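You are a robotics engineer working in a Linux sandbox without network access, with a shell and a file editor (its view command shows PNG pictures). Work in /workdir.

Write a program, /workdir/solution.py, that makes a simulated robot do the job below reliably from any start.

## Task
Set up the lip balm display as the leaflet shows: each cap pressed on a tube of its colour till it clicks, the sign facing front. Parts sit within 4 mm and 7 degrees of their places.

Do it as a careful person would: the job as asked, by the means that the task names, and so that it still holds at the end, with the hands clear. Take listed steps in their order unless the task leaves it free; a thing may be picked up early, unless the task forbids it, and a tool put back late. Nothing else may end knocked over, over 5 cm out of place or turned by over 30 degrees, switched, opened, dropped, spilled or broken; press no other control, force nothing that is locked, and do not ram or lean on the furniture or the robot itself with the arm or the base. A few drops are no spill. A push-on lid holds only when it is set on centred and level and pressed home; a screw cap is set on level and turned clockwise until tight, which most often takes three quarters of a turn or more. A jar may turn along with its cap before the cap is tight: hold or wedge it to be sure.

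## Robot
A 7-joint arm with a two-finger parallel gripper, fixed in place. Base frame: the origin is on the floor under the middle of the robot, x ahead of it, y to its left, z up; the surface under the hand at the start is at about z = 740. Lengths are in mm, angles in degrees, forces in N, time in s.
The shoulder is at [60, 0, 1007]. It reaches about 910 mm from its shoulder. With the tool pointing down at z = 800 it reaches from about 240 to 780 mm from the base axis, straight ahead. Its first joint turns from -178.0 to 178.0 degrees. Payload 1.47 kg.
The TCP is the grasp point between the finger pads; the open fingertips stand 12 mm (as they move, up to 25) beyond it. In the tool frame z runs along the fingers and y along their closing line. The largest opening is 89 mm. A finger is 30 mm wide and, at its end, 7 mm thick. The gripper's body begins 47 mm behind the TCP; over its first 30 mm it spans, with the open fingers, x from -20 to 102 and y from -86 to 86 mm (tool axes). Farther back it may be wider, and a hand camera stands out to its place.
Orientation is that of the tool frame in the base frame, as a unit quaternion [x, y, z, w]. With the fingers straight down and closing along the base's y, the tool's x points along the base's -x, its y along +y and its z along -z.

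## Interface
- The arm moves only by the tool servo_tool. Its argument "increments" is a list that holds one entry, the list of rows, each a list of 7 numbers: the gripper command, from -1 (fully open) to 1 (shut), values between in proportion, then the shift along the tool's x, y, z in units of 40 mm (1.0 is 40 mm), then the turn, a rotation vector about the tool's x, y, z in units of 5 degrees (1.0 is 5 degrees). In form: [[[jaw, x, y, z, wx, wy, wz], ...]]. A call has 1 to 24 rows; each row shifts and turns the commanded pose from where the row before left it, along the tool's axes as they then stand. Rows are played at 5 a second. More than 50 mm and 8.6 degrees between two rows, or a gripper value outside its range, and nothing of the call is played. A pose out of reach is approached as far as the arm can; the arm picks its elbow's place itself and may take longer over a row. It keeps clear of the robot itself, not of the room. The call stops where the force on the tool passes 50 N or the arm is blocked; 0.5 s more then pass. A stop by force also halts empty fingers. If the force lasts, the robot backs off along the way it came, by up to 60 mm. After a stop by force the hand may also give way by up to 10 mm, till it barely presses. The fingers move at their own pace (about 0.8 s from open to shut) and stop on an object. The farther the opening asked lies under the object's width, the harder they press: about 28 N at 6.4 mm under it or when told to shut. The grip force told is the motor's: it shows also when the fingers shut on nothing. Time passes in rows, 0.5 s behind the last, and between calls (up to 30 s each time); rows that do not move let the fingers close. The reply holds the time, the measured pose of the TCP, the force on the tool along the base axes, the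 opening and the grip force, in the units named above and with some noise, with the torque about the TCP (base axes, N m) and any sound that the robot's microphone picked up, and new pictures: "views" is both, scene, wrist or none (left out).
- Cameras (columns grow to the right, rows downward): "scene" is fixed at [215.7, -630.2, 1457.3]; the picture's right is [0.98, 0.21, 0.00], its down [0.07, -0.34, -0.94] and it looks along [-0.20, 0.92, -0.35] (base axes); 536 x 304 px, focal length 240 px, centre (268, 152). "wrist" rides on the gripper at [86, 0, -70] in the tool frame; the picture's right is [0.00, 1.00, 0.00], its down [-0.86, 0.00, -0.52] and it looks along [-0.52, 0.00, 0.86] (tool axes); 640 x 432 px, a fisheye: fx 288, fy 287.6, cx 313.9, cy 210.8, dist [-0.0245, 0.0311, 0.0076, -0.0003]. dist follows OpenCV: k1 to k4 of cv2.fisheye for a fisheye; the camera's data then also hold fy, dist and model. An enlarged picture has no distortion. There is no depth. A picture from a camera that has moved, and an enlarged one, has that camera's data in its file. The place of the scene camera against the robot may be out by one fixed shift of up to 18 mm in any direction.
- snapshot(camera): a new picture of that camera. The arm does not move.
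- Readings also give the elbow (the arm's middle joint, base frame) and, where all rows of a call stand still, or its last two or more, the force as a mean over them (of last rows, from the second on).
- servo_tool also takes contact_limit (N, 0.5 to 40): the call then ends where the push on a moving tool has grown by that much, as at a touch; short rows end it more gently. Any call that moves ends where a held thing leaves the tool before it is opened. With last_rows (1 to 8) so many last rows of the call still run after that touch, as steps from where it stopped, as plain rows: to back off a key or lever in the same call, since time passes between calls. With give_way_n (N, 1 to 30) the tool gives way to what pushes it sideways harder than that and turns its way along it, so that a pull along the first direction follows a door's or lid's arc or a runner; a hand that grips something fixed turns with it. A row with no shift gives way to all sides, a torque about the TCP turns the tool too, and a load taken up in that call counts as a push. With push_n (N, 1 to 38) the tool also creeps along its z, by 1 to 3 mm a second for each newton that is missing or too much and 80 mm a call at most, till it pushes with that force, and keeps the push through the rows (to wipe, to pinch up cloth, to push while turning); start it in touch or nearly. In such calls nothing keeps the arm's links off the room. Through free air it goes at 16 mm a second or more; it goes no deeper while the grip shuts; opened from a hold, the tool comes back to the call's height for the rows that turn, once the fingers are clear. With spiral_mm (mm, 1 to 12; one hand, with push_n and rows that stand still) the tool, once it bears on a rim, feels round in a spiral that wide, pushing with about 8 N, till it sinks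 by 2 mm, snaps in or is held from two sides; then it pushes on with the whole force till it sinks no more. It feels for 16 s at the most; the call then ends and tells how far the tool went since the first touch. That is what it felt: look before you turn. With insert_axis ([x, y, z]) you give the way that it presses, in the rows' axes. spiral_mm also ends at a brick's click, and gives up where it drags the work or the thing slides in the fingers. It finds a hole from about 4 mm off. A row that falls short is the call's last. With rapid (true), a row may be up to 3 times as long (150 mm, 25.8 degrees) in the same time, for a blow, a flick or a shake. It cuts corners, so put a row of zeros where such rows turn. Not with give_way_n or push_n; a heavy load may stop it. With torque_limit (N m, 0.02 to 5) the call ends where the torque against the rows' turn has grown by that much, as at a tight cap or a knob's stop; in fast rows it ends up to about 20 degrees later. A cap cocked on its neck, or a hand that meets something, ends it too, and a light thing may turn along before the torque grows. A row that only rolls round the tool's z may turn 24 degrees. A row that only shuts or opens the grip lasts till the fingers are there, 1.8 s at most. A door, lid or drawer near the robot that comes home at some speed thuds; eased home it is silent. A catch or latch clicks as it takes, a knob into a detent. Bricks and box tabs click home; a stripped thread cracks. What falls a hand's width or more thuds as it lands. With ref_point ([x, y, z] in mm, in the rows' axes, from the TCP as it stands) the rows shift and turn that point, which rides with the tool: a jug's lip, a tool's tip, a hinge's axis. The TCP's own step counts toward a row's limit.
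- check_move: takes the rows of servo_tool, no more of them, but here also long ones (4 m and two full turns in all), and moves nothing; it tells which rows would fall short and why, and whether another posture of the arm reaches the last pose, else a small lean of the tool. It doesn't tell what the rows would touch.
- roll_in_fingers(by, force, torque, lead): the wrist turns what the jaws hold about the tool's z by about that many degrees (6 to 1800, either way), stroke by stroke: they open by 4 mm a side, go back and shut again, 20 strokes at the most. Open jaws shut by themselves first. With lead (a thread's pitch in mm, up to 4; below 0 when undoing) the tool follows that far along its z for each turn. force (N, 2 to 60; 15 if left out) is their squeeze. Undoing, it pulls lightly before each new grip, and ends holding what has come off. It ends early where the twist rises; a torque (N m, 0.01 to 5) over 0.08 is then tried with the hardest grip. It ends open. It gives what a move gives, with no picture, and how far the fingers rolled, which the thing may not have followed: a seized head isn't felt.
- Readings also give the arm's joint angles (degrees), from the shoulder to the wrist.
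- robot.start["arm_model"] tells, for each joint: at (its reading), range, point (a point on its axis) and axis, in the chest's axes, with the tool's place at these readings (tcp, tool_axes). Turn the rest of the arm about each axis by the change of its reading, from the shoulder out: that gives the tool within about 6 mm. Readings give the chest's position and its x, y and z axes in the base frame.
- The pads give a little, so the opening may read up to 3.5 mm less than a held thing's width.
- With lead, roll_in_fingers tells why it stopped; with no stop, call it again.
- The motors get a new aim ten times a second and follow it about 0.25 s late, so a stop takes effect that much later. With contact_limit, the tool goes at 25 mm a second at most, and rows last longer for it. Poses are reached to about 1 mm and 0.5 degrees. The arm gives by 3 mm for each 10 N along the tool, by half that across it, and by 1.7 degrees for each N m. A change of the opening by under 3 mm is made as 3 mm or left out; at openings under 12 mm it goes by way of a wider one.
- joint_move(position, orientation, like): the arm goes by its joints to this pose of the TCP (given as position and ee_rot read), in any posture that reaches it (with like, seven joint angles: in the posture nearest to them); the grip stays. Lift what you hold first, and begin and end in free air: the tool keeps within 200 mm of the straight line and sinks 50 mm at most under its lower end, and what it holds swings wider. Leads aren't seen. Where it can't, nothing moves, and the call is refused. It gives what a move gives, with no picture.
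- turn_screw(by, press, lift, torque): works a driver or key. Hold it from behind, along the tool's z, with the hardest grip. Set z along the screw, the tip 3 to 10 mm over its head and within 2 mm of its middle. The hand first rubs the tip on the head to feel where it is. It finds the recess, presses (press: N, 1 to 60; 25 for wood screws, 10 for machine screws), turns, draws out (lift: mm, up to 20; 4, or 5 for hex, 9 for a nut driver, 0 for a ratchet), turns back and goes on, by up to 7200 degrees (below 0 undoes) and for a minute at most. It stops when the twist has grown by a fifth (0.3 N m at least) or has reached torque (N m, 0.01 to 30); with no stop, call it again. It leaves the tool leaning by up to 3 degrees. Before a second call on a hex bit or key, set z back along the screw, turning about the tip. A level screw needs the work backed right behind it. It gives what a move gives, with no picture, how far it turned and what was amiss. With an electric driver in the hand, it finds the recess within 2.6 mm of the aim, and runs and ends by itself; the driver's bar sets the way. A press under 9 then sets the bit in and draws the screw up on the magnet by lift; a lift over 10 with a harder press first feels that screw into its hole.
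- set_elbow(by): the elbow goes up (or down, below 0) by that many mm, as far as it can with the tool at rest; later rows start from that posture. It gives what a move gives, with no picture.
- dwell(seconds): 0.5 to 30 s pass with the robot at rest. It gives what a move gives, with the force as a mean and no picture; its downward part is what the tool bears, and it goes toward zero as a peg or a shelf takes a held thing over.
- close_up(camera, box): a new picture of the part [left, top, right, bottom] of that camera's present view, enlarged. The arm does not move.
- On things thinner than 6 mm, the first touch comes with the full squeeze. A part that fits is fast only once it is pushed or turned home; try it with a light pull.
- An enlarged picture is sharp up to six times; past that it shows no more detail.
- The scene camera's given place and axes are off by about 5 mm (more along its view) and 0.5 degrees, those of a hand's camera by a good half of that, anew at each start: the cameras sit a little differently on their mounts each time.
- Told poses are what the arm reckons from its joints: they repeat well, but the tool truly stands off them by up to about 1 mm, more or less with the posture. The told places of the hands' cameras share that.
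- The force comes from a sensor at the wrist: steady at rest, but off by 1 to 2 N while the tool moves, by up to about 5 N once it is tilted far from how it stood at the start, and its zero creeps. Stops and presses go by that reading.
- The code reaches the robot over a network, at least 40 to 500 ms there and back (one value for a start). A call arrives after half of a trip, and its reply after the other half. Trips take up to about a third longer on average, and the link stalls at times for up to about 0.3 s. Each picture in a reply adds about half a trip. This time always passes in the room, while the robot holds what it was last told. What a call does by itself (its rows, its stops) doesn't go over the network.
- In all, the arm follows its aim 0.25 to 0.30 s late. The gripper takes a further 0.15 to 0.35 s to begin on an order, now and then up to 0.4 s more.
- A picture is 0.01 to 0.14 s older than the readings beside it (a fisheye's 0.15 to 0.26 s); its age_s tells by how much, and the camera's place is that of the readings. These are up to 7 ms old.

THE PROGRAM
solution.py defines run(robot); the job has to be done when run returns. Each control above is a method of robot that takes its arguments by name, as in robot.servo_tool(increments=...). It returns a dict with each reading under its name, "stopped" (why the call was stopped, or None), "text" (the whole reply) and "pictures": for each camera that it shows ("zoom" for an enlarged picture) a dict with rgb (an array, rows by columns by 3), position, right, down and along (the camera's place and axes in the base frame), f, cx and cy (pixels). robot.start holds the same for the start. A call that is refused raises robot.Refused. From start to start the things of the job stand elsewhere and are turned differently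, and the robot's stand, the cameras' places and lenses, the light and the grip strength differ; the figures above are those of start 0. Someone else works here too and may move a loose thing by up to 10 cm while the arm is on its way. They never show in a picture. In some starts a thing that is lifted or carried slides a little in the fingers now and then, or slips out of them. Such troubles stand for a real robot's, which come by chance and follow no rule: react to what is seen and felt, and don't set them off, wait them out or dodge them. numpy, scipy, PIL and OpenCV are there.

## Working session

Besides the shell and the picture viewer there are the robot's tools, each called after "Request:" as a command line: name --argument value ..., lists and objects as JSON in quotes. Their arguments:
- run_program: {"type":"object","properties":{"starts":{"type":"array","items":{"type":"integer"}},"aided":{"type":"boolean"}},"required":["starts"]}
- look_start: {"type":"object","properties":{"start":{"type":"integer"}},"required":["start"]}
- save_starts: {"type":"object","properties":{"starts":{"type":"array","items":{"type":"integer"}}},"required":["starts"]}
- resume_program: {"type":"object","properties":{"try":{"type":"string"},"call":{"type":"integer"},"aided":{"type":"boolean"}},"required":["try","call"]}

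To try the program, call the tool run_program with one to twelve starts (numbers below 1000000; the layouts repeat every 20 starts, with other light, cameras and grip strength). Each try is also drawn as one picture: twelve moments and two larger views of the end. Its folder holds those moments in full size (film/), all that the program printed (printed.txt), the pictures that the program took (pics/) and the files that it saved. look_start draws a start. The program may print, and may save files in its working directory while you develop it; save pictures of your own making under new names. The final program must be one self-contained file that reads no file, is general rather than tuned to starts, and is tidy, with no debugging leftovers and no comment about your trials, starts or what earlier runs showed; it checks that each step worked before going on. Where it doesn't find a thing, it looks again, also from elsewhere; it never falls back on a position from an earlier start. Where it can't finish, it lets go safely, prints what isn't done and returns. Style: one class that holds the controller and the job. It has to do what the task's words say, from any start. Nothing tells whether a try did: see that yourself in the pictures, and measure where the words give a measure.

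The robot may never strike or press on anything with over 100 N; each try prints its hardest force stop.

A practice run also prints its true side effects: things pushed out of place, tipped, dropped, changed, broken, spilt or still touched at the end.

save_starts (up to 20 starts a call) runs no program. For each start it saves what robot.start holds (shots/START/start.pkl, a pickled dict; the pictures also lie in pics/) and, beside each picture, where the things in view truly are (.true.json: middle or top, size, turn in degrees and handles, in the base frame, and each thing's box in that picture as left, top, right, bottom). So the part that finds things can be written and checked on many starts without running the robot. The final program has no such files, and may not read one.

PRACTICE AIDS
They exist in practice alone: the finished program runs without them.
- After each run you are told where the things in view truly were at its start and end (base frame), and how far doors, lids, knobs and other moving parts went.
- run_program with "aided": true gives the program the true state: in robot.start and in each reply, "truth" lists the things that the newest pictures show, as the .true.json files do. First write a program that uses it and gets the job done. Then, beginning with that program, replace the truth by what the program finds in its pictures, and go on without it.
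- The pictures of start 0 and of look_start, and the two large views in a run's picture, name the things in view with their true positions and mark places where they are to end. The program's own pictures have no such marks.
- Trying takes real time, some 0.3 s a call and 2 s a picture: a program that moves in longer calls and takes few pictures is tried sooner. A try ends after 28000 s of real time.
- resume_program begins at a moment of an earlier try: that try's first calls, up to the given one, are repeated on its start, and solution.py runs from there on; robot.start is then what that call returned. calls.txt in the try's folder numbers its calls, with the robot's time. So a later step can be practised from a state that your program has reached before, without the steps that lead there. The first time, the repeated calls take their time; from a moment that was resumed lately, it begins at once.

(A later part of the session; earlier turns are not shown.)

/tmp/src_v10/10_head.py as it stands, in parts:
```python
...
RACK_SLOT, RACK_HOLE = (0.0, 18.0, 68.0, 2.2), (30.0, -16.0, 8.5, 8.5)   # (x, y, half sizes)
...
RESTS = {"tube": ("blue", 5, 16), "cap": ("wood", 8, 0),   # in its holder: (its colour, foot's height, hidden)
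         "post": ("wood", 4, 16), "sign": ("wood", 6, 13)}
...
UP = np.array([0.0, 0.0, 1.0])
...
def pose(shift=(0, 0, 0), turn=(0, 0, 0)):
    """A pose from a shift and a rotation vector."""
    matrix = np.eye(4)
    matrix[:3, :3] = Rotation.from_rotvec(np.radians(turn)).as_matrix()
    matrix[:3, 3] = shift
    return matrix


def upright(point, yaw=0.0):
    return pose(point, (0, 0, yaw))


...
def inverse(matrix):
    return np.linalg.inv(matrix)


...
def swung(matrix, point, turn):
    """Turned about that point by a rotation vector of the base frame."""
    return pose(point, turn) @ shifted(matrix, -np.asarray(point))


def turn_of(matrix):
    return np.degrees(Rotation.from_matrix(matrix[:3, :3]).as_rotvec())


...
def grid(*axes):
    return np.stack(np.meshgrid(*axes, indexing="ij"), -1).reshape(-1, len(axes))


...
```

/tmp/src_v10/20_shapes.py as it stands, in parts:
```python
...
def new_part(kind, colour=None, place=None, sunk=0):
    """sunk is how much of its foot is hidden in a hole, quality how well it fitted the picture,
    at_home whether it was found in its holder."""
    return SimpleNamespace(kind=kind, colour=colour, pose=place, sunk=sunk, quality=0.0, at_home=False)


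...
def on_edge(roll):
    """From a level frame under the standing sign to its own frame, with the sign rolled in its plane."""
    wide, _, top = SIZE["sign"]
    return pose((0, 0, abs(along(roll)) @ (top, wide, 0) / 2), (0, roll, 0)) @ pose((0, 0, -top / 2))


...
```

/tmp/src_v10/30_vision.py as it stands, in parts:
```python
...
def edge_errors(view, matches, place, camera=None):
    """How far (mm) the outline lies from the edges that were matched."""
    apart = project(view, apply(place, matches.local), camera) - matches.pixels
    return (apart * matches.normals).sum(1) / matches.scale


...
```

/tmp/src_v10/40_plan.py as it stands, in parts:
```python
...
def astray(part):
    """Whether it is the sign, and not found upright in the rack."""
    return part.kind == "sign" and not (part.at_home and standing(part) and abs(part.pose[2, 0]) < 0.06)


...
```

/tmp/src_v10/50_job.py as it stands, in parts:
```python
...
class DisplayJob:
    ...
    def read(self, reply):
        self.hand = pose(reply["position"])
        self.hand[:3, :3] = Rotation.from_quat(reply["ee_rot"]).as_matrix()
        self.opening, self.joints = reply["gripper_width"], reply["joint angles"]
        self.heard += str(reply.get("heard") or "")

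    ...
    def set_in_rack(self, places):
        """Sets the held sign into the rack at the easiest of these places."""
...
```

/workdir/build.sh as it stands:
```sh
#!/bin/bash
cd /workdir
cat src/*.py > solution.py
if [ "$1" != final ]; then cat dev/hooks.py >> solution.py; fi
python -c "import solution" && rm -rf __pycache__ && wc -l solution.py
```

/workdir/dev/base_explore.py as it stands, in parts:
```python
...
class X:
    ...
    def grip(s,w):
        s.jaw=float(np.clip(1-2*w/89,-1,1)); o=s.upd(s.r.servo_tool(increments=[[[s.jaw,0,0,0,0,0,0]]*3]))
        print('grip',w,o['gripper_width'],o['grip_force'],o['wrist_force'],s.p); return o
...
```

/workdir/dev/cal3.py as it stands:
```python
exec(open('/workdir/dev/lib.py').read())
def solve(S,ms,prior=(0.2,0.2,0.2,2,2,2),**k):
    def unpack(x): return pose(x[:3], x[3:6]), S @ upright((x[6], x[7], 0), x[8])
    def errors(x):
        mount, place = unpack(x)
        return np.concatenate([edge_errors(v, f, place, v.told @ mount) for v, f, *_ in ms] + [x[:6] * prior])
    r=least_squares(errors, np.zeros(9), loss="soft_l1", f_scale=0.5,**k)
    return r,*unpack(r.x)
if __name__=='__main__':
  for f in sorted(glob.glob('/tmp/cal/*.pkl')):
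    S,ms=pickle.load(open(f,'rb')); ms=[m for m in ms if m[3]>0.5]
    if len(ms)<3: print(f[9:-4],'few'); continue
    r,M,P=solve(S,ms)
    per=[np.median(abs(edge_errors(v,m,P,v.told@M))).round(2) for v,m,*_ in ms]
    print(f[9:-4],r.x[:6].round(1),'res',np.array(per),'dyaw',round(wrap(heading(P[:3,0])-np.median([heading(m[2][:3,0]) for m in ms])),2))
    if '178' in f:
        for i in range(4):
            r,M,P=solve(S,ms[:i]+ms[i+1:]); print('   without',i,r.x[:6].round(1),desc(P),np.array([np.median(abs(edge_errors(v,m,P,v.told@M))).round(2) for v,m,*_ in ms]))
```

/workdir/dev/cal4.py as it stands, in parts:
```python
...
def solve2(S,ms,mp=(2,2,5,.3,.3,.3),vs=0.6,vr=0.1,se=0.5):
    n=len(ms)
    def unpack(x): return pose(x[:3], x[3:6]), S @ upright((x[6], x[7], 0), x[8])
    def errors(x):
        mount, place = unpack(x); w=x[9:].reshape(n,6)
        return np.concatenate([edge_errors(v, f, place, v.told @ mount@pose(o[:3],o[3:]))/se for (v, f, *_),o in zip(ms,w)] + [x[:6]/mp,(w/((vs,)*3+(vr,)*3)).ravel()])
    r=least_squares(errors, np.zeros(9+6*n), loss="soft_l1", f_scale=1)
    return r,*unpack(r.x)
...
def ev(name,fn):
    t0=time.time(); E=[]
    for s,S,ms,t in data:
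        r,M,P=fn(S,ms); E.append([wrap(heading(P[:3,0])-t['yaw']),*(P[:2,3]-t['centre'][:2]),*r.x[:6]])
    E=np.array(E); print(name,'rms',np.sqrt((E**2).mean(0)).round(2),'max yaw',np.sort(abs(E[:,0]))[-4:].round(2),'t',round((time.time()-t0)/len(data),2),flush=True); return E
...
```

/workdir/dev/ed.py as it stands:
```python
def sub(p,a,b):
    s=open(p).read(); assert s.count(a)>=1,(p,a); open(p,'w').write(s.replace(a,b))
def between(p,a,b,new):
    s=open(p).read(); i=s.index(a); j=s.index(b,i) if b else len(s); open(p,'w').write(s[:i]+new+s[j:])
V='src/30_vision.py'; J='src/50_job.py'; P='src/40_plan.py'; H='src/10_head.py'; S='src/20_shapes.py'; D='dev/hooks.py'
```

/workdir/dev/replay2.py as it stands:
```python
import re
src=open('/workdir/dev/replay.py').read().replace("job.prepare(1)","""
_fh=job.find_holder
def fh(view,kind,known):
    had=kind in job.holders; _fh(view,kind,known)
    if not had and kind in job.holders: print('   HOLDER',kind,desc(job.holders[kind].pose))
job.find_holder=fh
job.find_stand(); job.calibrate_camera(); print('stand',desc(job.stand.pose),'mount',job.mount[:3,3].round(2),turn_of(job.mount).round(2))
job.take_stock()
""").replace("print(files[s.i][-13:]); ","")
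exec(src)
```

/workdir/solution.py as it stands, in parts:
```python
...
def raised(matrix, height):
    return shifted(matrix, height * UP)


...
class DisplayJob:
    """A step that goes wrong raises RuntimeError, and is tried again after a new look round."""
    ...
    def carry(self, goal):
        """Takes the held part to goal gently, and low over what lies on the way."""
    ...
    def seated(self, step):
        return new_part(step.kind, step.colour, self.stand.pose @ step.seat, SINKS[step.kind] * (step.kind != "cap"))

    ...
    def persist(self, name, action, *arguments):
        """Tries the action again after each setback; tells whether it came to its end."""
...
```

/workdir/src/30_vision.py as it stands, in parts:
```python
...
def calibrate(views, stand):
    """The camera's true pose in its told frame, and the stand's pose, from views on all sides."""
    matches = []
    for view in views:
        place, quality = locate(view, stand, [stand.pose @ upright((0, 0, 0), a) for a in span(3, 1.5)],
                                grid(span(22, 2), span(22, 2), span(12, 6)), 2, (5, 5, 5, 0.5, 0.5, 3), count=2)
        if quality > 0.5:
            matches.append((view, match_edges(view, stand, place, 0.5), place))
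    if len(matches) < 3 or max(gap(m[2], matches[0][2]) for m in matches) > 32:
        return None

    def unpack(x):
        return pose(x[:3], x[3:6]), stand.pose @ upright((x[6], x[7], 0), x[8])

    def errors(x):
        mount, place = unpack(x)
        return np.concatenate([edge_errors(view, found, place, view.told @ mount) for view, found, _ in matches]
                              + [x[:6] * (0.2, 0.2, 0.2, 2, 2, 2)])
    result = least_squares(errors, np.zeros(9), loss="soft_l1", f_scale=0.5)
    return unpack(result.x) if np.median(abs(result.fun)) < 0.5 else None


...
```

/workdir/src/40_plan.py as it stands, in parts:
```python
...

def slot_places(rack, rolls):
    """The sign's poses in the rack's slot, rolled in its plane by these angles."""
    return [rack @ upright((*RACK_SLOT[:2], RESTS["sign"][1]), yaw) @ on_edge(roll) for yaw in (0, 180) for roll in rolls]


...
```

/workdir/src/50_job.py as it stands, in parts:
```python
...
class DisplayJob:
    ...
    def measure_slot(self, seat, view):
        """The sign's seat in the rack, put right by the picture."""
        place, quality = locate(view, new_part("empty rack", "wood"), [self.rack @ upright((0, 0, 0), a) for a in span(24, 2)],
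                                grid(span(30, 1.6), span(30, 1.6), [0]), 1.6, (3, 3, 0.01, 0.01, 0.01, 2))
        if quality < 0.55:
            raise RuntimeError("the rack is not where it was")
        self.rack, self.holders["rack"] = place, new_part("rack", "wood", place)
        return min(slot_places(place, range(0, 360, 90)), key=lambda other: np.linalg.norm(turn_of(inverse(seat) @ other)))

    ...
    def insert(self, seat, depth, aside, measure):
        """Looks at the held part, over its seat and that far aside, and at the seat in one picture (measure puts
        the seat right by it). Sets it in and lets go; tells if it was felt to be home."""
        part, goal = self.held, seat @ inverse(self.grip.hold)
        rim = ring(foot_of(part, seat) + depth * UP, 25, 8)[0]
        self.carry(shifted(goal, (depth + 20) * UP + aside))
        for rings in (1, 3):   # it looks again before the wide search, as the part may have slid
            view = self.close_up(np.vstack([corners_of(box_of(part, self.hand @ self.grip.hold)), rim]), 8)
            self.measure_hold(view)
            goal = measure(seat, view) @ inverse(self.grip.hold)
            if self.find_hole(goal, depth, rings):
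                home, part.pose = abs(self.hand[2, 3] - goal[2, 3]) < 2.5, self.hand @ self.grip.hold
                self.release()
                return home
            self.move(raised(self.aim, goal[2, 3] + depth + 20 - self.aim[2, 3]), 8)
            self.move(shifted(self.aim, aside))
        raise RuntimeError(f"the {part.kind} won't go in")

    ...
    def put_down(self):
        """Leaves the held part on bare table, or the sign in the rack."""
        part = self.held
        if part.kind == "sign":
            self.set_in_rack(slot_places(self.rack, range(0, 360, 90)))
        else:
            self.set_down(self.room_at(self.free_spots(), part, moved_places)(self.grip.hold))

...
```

```bash
cd /workdir && cat > /tmp/e1.py <<'EOF'
exec(open('/workdir/dev/ed.py').read())
sub(V,'''    """The camera's true pose in its told frame, and the stand's pose, from views on all sides."""''',
'''    """The camera's true pose in its told frame, and the stand's pose, from views on all sides. Each view
    has a little play of its own, as the arm's told poses aren't exact."""''')
sub(V,'''        return np.concatenate([edge_errors(view, found, place, view.told @ mount) for view, found, _ in matches]
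                              + [x[:6] * (0.2, 0.2, 0.2, 2, 2, 2)])
    result = least_squares(errors, np.zeros(9), loss="soft_l1", f_scale=0.5)
    return unpack(result.x) if np.median(abs(result.fun)) < 0.5 else None''',
'''        plays = x[9:].reshape(-1, 2, 3)
        return np.concatenate([edge_errors(view, found, place, view.told @ mount @ pose(*play)) / 0.6
                               for (view, found, _), play in zip(matches, plays)]
                              + [x[:6] / (2, 2, 5, 0.3, 0.3, 0.3), (plays / [[0.6], [0.1]]).ravel()])
    best = least_squares(errors, np.zeros(9 + 6 * len(matches)), loss="soft_l1").x
    return unpack(best) if abs(best[9:]).max() < 2.5 else None''')
sub(P,'''def slot_places(rack, rolls):
    """The sign's poses in the rack's slot, rolled in its plane by these angles."""
    return [rack @ upright((*RACK_SLOT[:2], RESTS["sign"][1]), yaw) @ on_edge(roll) for yaw in (0, 180) for roll in rolls]''',
'''def slot_places(rack, rolls, leans=(0,)):
    """The sign's poses in the rack's slot, rolled in its plane and leaning by these angles."""
    return [rack @ upright((*RACK_SLOT[:2], RESTS["sign"][1]), yaw) @ swung(pose(), 6 * UP, (lean, 0, 0)) @ on_edge(roll)
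            for yaw, lean, roll in grid((0, 180), leans, rolls)]''')
sub(J,'''        self.rack, self.holders["rack"] = place, new_part("rack", "wood", place)
        return min(slot_places(place, range(0, 360, 90)), key=lambda other: np.linalg.norm(turn_of(inverse(seat) @ other)))''',
'''        seat = place @ inverse(self.rack) @ seat
        self.rack, self.holders["rack"] = place, new_part("rack", "wood", place)
        return seat''')
sub(J,'''            goal = measure(seat, view) @ inverse(self.grip.hold)
''','''            seat = measure(seat, view)
            goal = seat @ inverse(self.grip.hold)
''')
sub(J,'''            self.set_in_rack(slot_places(self.rack, range(0, 360, 90)))''',
'''            self.set_in_rack(slot_places(self.rack, range(0, 360, 90) if astray(part) else [0], (0, -3.5, 3.5, -5, 5)))''')
EOF
python /tmp/e1.py && ./build.sh final && cat > dev/cal5.py <<'EOF'
exec(open('/workdir/dev/cal4.py').read().split("def ev(")[0])
for s,S,ms,t in data:
    r,M,P=solve2(S,ms,se=0.6); w=r.x[9:].reshape(-1,6)
    if abs(w).max()>0.6: print(s,np.linalg.norm(w[:,:3],axis=1).round(1),np.linalg.norm(w[:,3:],axis=1).round(2),abs(w).max().round(2))
EOF
python dev/cal5.py; python dev/replay2.py 083_start178 2>&1 | grep -v "skip\|no close\|^      " | cut -c1-120; sed -n 5,14p runs/083_start178/calls.txt
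```

```text
1927 solution.py
48
stand [476.04 217.16 740.  ] yaw 75.27 lean 0.00 mount [-0.73 -0.96 -3.84] [-0.1  -0.19 -0.06]
   HOLDER block [436.07 469.25 740.  ] yaw 39.29 lean 0.00
   HOLDER board [641.34  92.92 740.  ] yaw 37.44 lean 0.00
   HOLDER rack [747.24 213.27 740.  ] yaw 136.17 lean 0.00
tube mint [411.79 419.06 745.  ] yaw -0.01 lean 0.00 0.9 True False
tube mint [450.43 450.71 745.  ] yaw -0.00 lean 0.00 0.92 True False
tube rose [382.61 454.65 745.  ] yaw 0.01 lean 0.00 0.88 True False
tube rose [489.06 482.34 745.  ] yaw 2.66 lean 0.00 0.94 True False
tube honey [421.27 486.2  745.  ] yaw 0.04 lean 0.00 0.94 True False
tube honey [459.87 517.84 745.  ] yaw 0.00 lean 0.00 0.95 True False
cap mint [587.92  79.9  748.  ] yaw -4.76 lean 0.00 0.87 True False
cap mint [667.23 140.6  748.  ] yaw -4.27 lean 0.00 0.88 True False
cap rose [627.55 110.28 748.  ] yaw -6.90 lean 0.00 0.9 True False
cap rose [694.92 104.13 748.  ] yaw -6.99 lean 0.00 0.92 True False
cap honey [655.37  73.71 748.  ] yaw -5.96 lean 0.00 0.9 True False
cap honey [624.91  31.36 748.  ] yaw -3.47 lean 0.00 1.0 True False
post None [755.93 180.33 744.  ] yaw -135.27 lean 0.00 0.86 True False
sign None [757.32 225.46 746.  ] yaw -43.43 lean 4.43 0.86 True False
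post None [712.2  221.34 744.  ] yaw -41.15 lean 0.00 0.85 True False
5 6.4 s snapshot
6 10.2 s servo_tool
7 10.3 s snapshot
8 17.1 s servo_tool
9 17.2 s close_up
10 19.2 s servo_tool
11 22.3 s joint_move
12 24.5 s servo_tool
13 25.7 s servo_tool
14 25.8 s close_up
```

```bash
cd /workdir && cat build_drop.sh; wc -l dev/hooks.py dev/drop.py; cat dev/drop.py | head -70
```

```text
#!/bin/bash
# usage: build_drop.sh "[steps]" "[drop at]" "[tilts]"
cd /workdir; ./build.sh; cat dev/drop.py >> solution.py; echo "DROP_STEPS, DROP_AT, DROP_TILTS, DROP_LIFT = $1, $2, $3, ${4:-15}" >> solution.py
 106 dev/hooks.py
  43 dev/drop.py
 149 total


# ================================================================ practice: simulated drops
import zlib
def _scenario(self):
    rng = np.random.default_rng(globals().get("DROP_SEED") or zlib.crc32(self.lens.rgb.tobytes()))
    self.robot.start.setdefault("arm_model", {"at": [46.97, 2.34, 0.34, 99.93, 0.02, 77.72, -132.66], "range": [[-175.0, 175.0], [-116.0, 118.0], [-175.0, 175.0], [-3.0, 181.0], [-175.0, 175.0], [-95.0, 178.0], [-175.0, 175.0]], "point": [[60.0, 0.0, 0.0], [60.0, 0.0, 0.0], [68.2, 8.7, 292.8], [103.7, 47.3, 290.6], [341.8, 305.4, 293.6], [341.8, 305.4, 293.6], [393.3, 361.3, 196.6]], "axis": [[0.0, 0.0, 1.0], [-0.731, 0.6824, 0.0], [0.0279, 0.0298, 0.9992], [-0.735, 0.6781, 0.0002], [0.6625, 0.7183, -0.2125], [-0.735, 0.6781, 0.0005], [-0.0003, 0.0005, -1.0]], "slides": [False, False, False, False, False, False, False], "tcp": [393.3, 361.4, 46.8], "tool_axes": [[-1.0, 0.0006, 0.0003], [0.0006, 1.0, 0.0005], [-0.0003, 0.0005, -1.0]]})
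    _cal = DisplayJob.calibrate_camera
    def cal(self):
        if "DROP_MOUNT" in globals(): self.mount, self.stand.pose = pose(*DROP_MOUNT), upright(*DROP_STAND)
        else: _cal(self)
        for i in globals().get("DROP_DONE", []): self.steps[i].done = True
        if "DROP_MISHAP" in globals(): self.mishaps.append(np.array([*DROP_MISHAP, TABLE]))
        if "DROP_RACK" in globals():
            x, y, yaw = DROP_RACK; self.rack = upright((x, y, TABLE), yaw) @ pose((0, -20, 0)); self.mishaps.append(self.rack[:3, 3])
    DisplayJob.calibrate_camera = cal
    if "DROP_MOUNT" in globals():
        self.stand.pose = upright(*DROP_STAND); self.outlook = azimuth(self.stand.pose); self.mount = pose(*DROP_MOUNT)
    if not self.persist("looking round", self.prepare): return
    order = DROP_STEPS
    pending = set(rng.choice(14, DROP_AT, replace=False).tolist() if isinstance(DROP_AT, int) else DROP_AT)
    _carry, _follow, _do = DisplayJob.carry, DisplayJob.follow, DisplayJob.set_in
    def set_in(self, step):
        _S.drop = self.steps.index(step) in pending; pending.discard(self.steps.index(step)); _S.follows = 0
        return _do(self, step)
    def follow(self, aims):
        if getattr(_S, "drop", False):
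            _S.follows += 1
            if _S.follows == 2:
                _S.drop = False; k = int(globals().get("DROP_FRACTION", rng.uniform(0.1, 0.9)) * len(aims)); tilt = rng.choice(DROP_TILTS)
                if tilt:
                    self.play(aims[:k + 1]); self.move(raised(self.aim, DROP_LIFT) @ pose(turn=(0, tilt, 0))); self.jaws = 40; self.play([self.aim] * 4)
                else:
                    self.play(aims[:max(k - 2, 1)]); self.jaws = 40; self.play(aims[max(k - 2, 1):k + 4] or [self.aim])
                log("DROPPED", self.held.kind, desc(self.hand @ self.grip.hold)); self.jaws = OPEN
                raise RuntimeError("dropped on purpose")
        return _follow(self, aims)
    DisplayJob.set_in, DisplayJob.follow = set_in, follow
    for i in order:
        step = self.steps[i]
        if not self.persist(step.name, self.do_step, step): print("FAILED", step.name); break
    self.persist("withdrawing", self.withdraw)
DisplayJob.run = _scenario
```

```bash
cd /workdir && ./build.sh final >/dev/null && cp solution.py /tmp/final_v11.py && cat >> solution.py <<'EOF'


# practice only: posts and sign, with the sign put back once
def _scenario(self):
    self.robot.start.setdefault("truth", None)
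    _set_in, count = DisplayJob.set_in, [0]
    def set_in(self, step):
        if step.kind == "sign" and count[0] < 2:
            count[0] += 1
            self.carry(raised(self.seated(step).pose @ inverse(self.grip.hold), 70))
            raise RuntimeError("held back on purpose")
        return _set_in(self, step)
    DisplayJob.set_in = set_in
    self.persist("looking round", self.prepare)
    for step in self.steps[12:]:
        if not self.persist(step.name, self.do_step, step): print("FAILED", step.name); break
    self.persist("withdrawing", self.withdraw)
DisplayJob.run = _scenario
EOF
echo ok
```

```text
ok
```

Request:
run_program --starts '[178,163,176]' --aided true

```text
start 178: the program ran to its end; ended at 304 s after 195 calls; force stops 0; side effects: none; picture: runs/084_start178/film.png
truly, at the start (base frame, mm): display stand middle [477.0, 216.0, 766.0], turned 75.0 degrees; mint lip balm middle [452.0, 450.0, 776.0], turned -111.0 degrees; rose lip balm middle [384.0, 454.0, 776.0], turned -86.0 degrees; honey lip balm middle [462.0, 517.0, 776.0], turned -61.0 degrees; mint lip balm middle [413.0, 419.0, 776.0], turned -36.0 degrees; rose lip balm middle [491.0, 482.0, 776.0], turned -11.0 degrees; honey lip balm middle [423.0, 486.0, 776.0], turned 14.0 degrees; sign post middle [714.0, 221.0, 806.0], turned -44.0 degrees; sign post middle [757.0, 179.0, 806.0], turned -134.0 degrees; display sign middle [761.0, 226.0, 781.0], turned -44.0 degrees; balm cap middle [589.0, 79.0, 757.0], turned 127.0 degrees; balm cap middle [696.0, 103.0, 757.0], turned 127.0 degrees; balm cap middle [656.0, 73.0, 757.0], turned 127.0 degrees; balm cap middle [669.0, 139.0, 757.0], turned 127.0 degrees; balm cap middle [629.0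, 109.0, 757.0], turned 127.0 degrees; pale rail middle [198.0, 502.0, 747.0], turned -40.0 degrees
truly, at the end (base frame, mm): display stand middle [477.0, 216.0, 766.0], turned 75.0 degrees; mint lip balm middle [452.0, 450.0, 776.0], turned -111.0 degrees; rose lip balm middle [384.0, 454.0, 776.0], turned -86.0 degrees; honey lip balm middle [462.0, 517.0, 776.0], turned -61.0 degrees; mint lip balm middle [413.0, 419.0, 776.0], turned -36.0 degrees; rose lip balm middle [491.0, 482.0, 776.0], turned -11.0 degrees; honey lip balm middle [423.0, 486.0, 776.0], turned 14.0 degrees; sign post middle [411.0, 163.0, 824.0], turned 75.0 degrees; sign post middle [446.0, 295.0, 824.0], turned -105.0 degrees; display sign middle [428.0, 229.0, 875.0], turned 75.0 degrees; balm cap middle [589.0, 79.0, 757.0], turned 127.0 degrees; balm cap middle [696.0, 103.0, 757.0], turned 127.0 degrees; balm cap middle [656.0, 73.0, 757.0], turned 127.0 degrees; balm cap middle [669.0, 139.0, 757.0], turned 127.0 degrees; balm cap middle [629.0, 109.0, 757.0], turned 127.0 degrees; balm cap middle [626.0, 30.0, 757.0], turned -121.0 degrees
sign: held back on purpose
sign: held back on purpose

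start 163: the program ran to its end; ended at 345 s after 200 calls; force stops 0; side effects: none; picture: runs/084_start163/film.png
truly, at the start (base frame, mm): display stand middle [481.0, 425.0, 766.0], turned -28.0 degrees; mint lip balm middle [279.0, 496.0, 776.0], turned -83.0 degrees; rose lip balm middle [217.0, 468.0, 776.0], turned -58.0 degrees; honey lip balm middle [257.0, 560.0, 776.0], turned -33.0 degrees; mint lip balm middle [260.0, 450.0, 776.0], turned -8.0 degrees; rose lip balm middle [299.0, 541.0, 776.0], turned 17.0 degrees; honey lip balm middle [237.0, 514.0, 776.0], turned 42.0 degrees; sign post middle [664.0, 341.0, 806.0], turned -59.0 degrees; sign post middle [695.0, 290.0, 806.0], turned -149.0 degrees; display sign middle [711.0, 334.0, 781.0], turned -59.0 degrees; balm cap middle [462.0, 203.0, 757.0], turned 133.0 degrees; balm cap middle [566.0, 238.0, 757.0], turned 133.0 degrees; balm cap middle [530.0, 203.0, 757.0], turned 133.0 degrees; balm cap middle [513.0, 271.0, 757.0], turned 45.0 degrees; balm cap middle [498.0, 237.0, 757.0], turned 133.0 degrees; balm cap middle [493.0, 169.0, 757.0], turned 133.0 degrees
truly, at the end (base frame, mm): display stand middle [481.0, 425.0, 766.0], turned -28.0 degrees; mint lip balm middle [279.0, 496.0, 776.0], turned -83.0 degrees; rose lip balm middle [217.0, 468.0, 776.0], turned -58.0 degrees; honey lip balm middle [257.0, 560.0, 776.0], turned -33.0 degrees; mint lip balm middle [260.0, 450.0, 776.0], turned -8.0 degrees; rose lip balm middle [299.0, 541.0, 776.0], turned 17.0 degrees; honey lip balm middle [237.0, 514.0, 776.0], turned 42.0 degrees; sign post middle [444.0, 501.0, 824.0], turned -28.0 degrees; sign post middle [564.0, 437.0, 824.0], turned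 152.0 degrees; display sign middle [504.0, 470.0, 875.0], turned -28.0 degrees; balm cap middle [462.0, 203.0, 757.0], turned 133.0 degrees; balm cap middle [566.0, 238.0, 757.0], turned 133.0 degrees; balm cap middle [530.0, 203.0, 757.0], turned 133.0 degrees; balm cap middle [513.0, 271.0, 757.0], turned 45.0 degrees; balm cap middle [498.0, 237.0, 757.0], turned 133.0 degrees; balm cap middle [493.0, 169.0, 757.0], turned 133.0 degrees
sign: held back on purpose
sign: held back on purpose

start 176: the program ran to its end; ended at 325 s after 188 calls; force stops 0; side effects: none; picture: runs/084_start176/film.png
truly, at the start (base frame, mm): display stand middle [465.0, 179.0, 766.0], turned -43.0 degrees; mint lip balm middle [401.0, 429.0, 776.0], turned -128.0 degrees; rose lip balm middle [337.0, 453.0, 776.0], turned -103.0 degrees; honey lip balm middle [429.0, 491.0, 776.0], turned -78.0 degrees; mint lip balm middle [354.0, 410.0, 776.0], turned -53.0 degrees; rose lip balm middle [447.0, 448.0, 776.0], turned -28.0 degrees; honey lip balm middle [383.0, 472.0, 776.0], turned -3.0 degrees; sign post middle [711.0, 211.0, 806.0], turned -51.0 degrees; sign post middle [749.0, 165.0, 806.0], turned -141.0 degrees; display sign middle [758.0, 211.0, 781.0], turned -51.0 degrees; balm cap middle [574.0, 13.0, 757.0], turned 29.0 degrees; balm cap middle [673.0, 65.0, 757.0], turned 135.0 degrees; balm cap middle [647.0, 11.0, 757.0], turned 16.0 degrees; balm cap middle [605.0, 62.0, 757.0], turned 135.0 degrees; balm cap middle [603.0, -6.0, 757.0], turned 135.0 degrees; pale rail middle [198.0, 502.0, 747.0], turned -40.0 degrees
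truly, at the end (base frame, mm): display stand middle [465.0, 179.0, 766.0], turned -43.0 degrees; mint lip balm middle [401.0, 429.0, 776.0], turned -128.0 degrees; rose lip balm middle [337.0, 453.0, 776.0], turned -103.0 degrees; mint lip balm middle [354.0, 410.0, 776.0], turned -53.0 degrees; honey lip balm middle [383.0, 472.0, 776.0], turned -3.0 degrees; sign post middle [450.0, 262.0, 824.0], turned -43.0 degrees; sign post middle [549.0, 169.0, 824.0], turned 137.0 degrees; display sign middle [500.0, 216.0, 875.0], turned -43.0 degrees; balm cap middle [574.0, 13.0, 757.0], turned 29.0 degrees; balm cap middle [673.0, 65.0, 757.0], turned 135.0 degrees; balm cap middle [647.0, 11.0, 757.0], turned 16.0 degrees; balm cap middle [641.0, 97.0, 757.0], turned 135.0 degrees; balm cap middle [605.0, 62.0, 757.0], turned 135.0 degrees; balm cap middle [603.0, -6.0, 757.0], turned 135.0 degrees; cap board middle [622.0, 46.0, 746.0], turned -45.0 degrees; sign holder middle [744.0, 198.0, 749.0], turned -51.0 degrees
sign: held back on purpose
sign: held back on purpose
```

```bash
cd /workdir && ./build.sh final && cmp solution.py /tmp/final_v11.py && cp -r src /tmp/src_v11 && grep -c "practice\|purpose" solution.py
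```

```text
1927 solution.py
0
```

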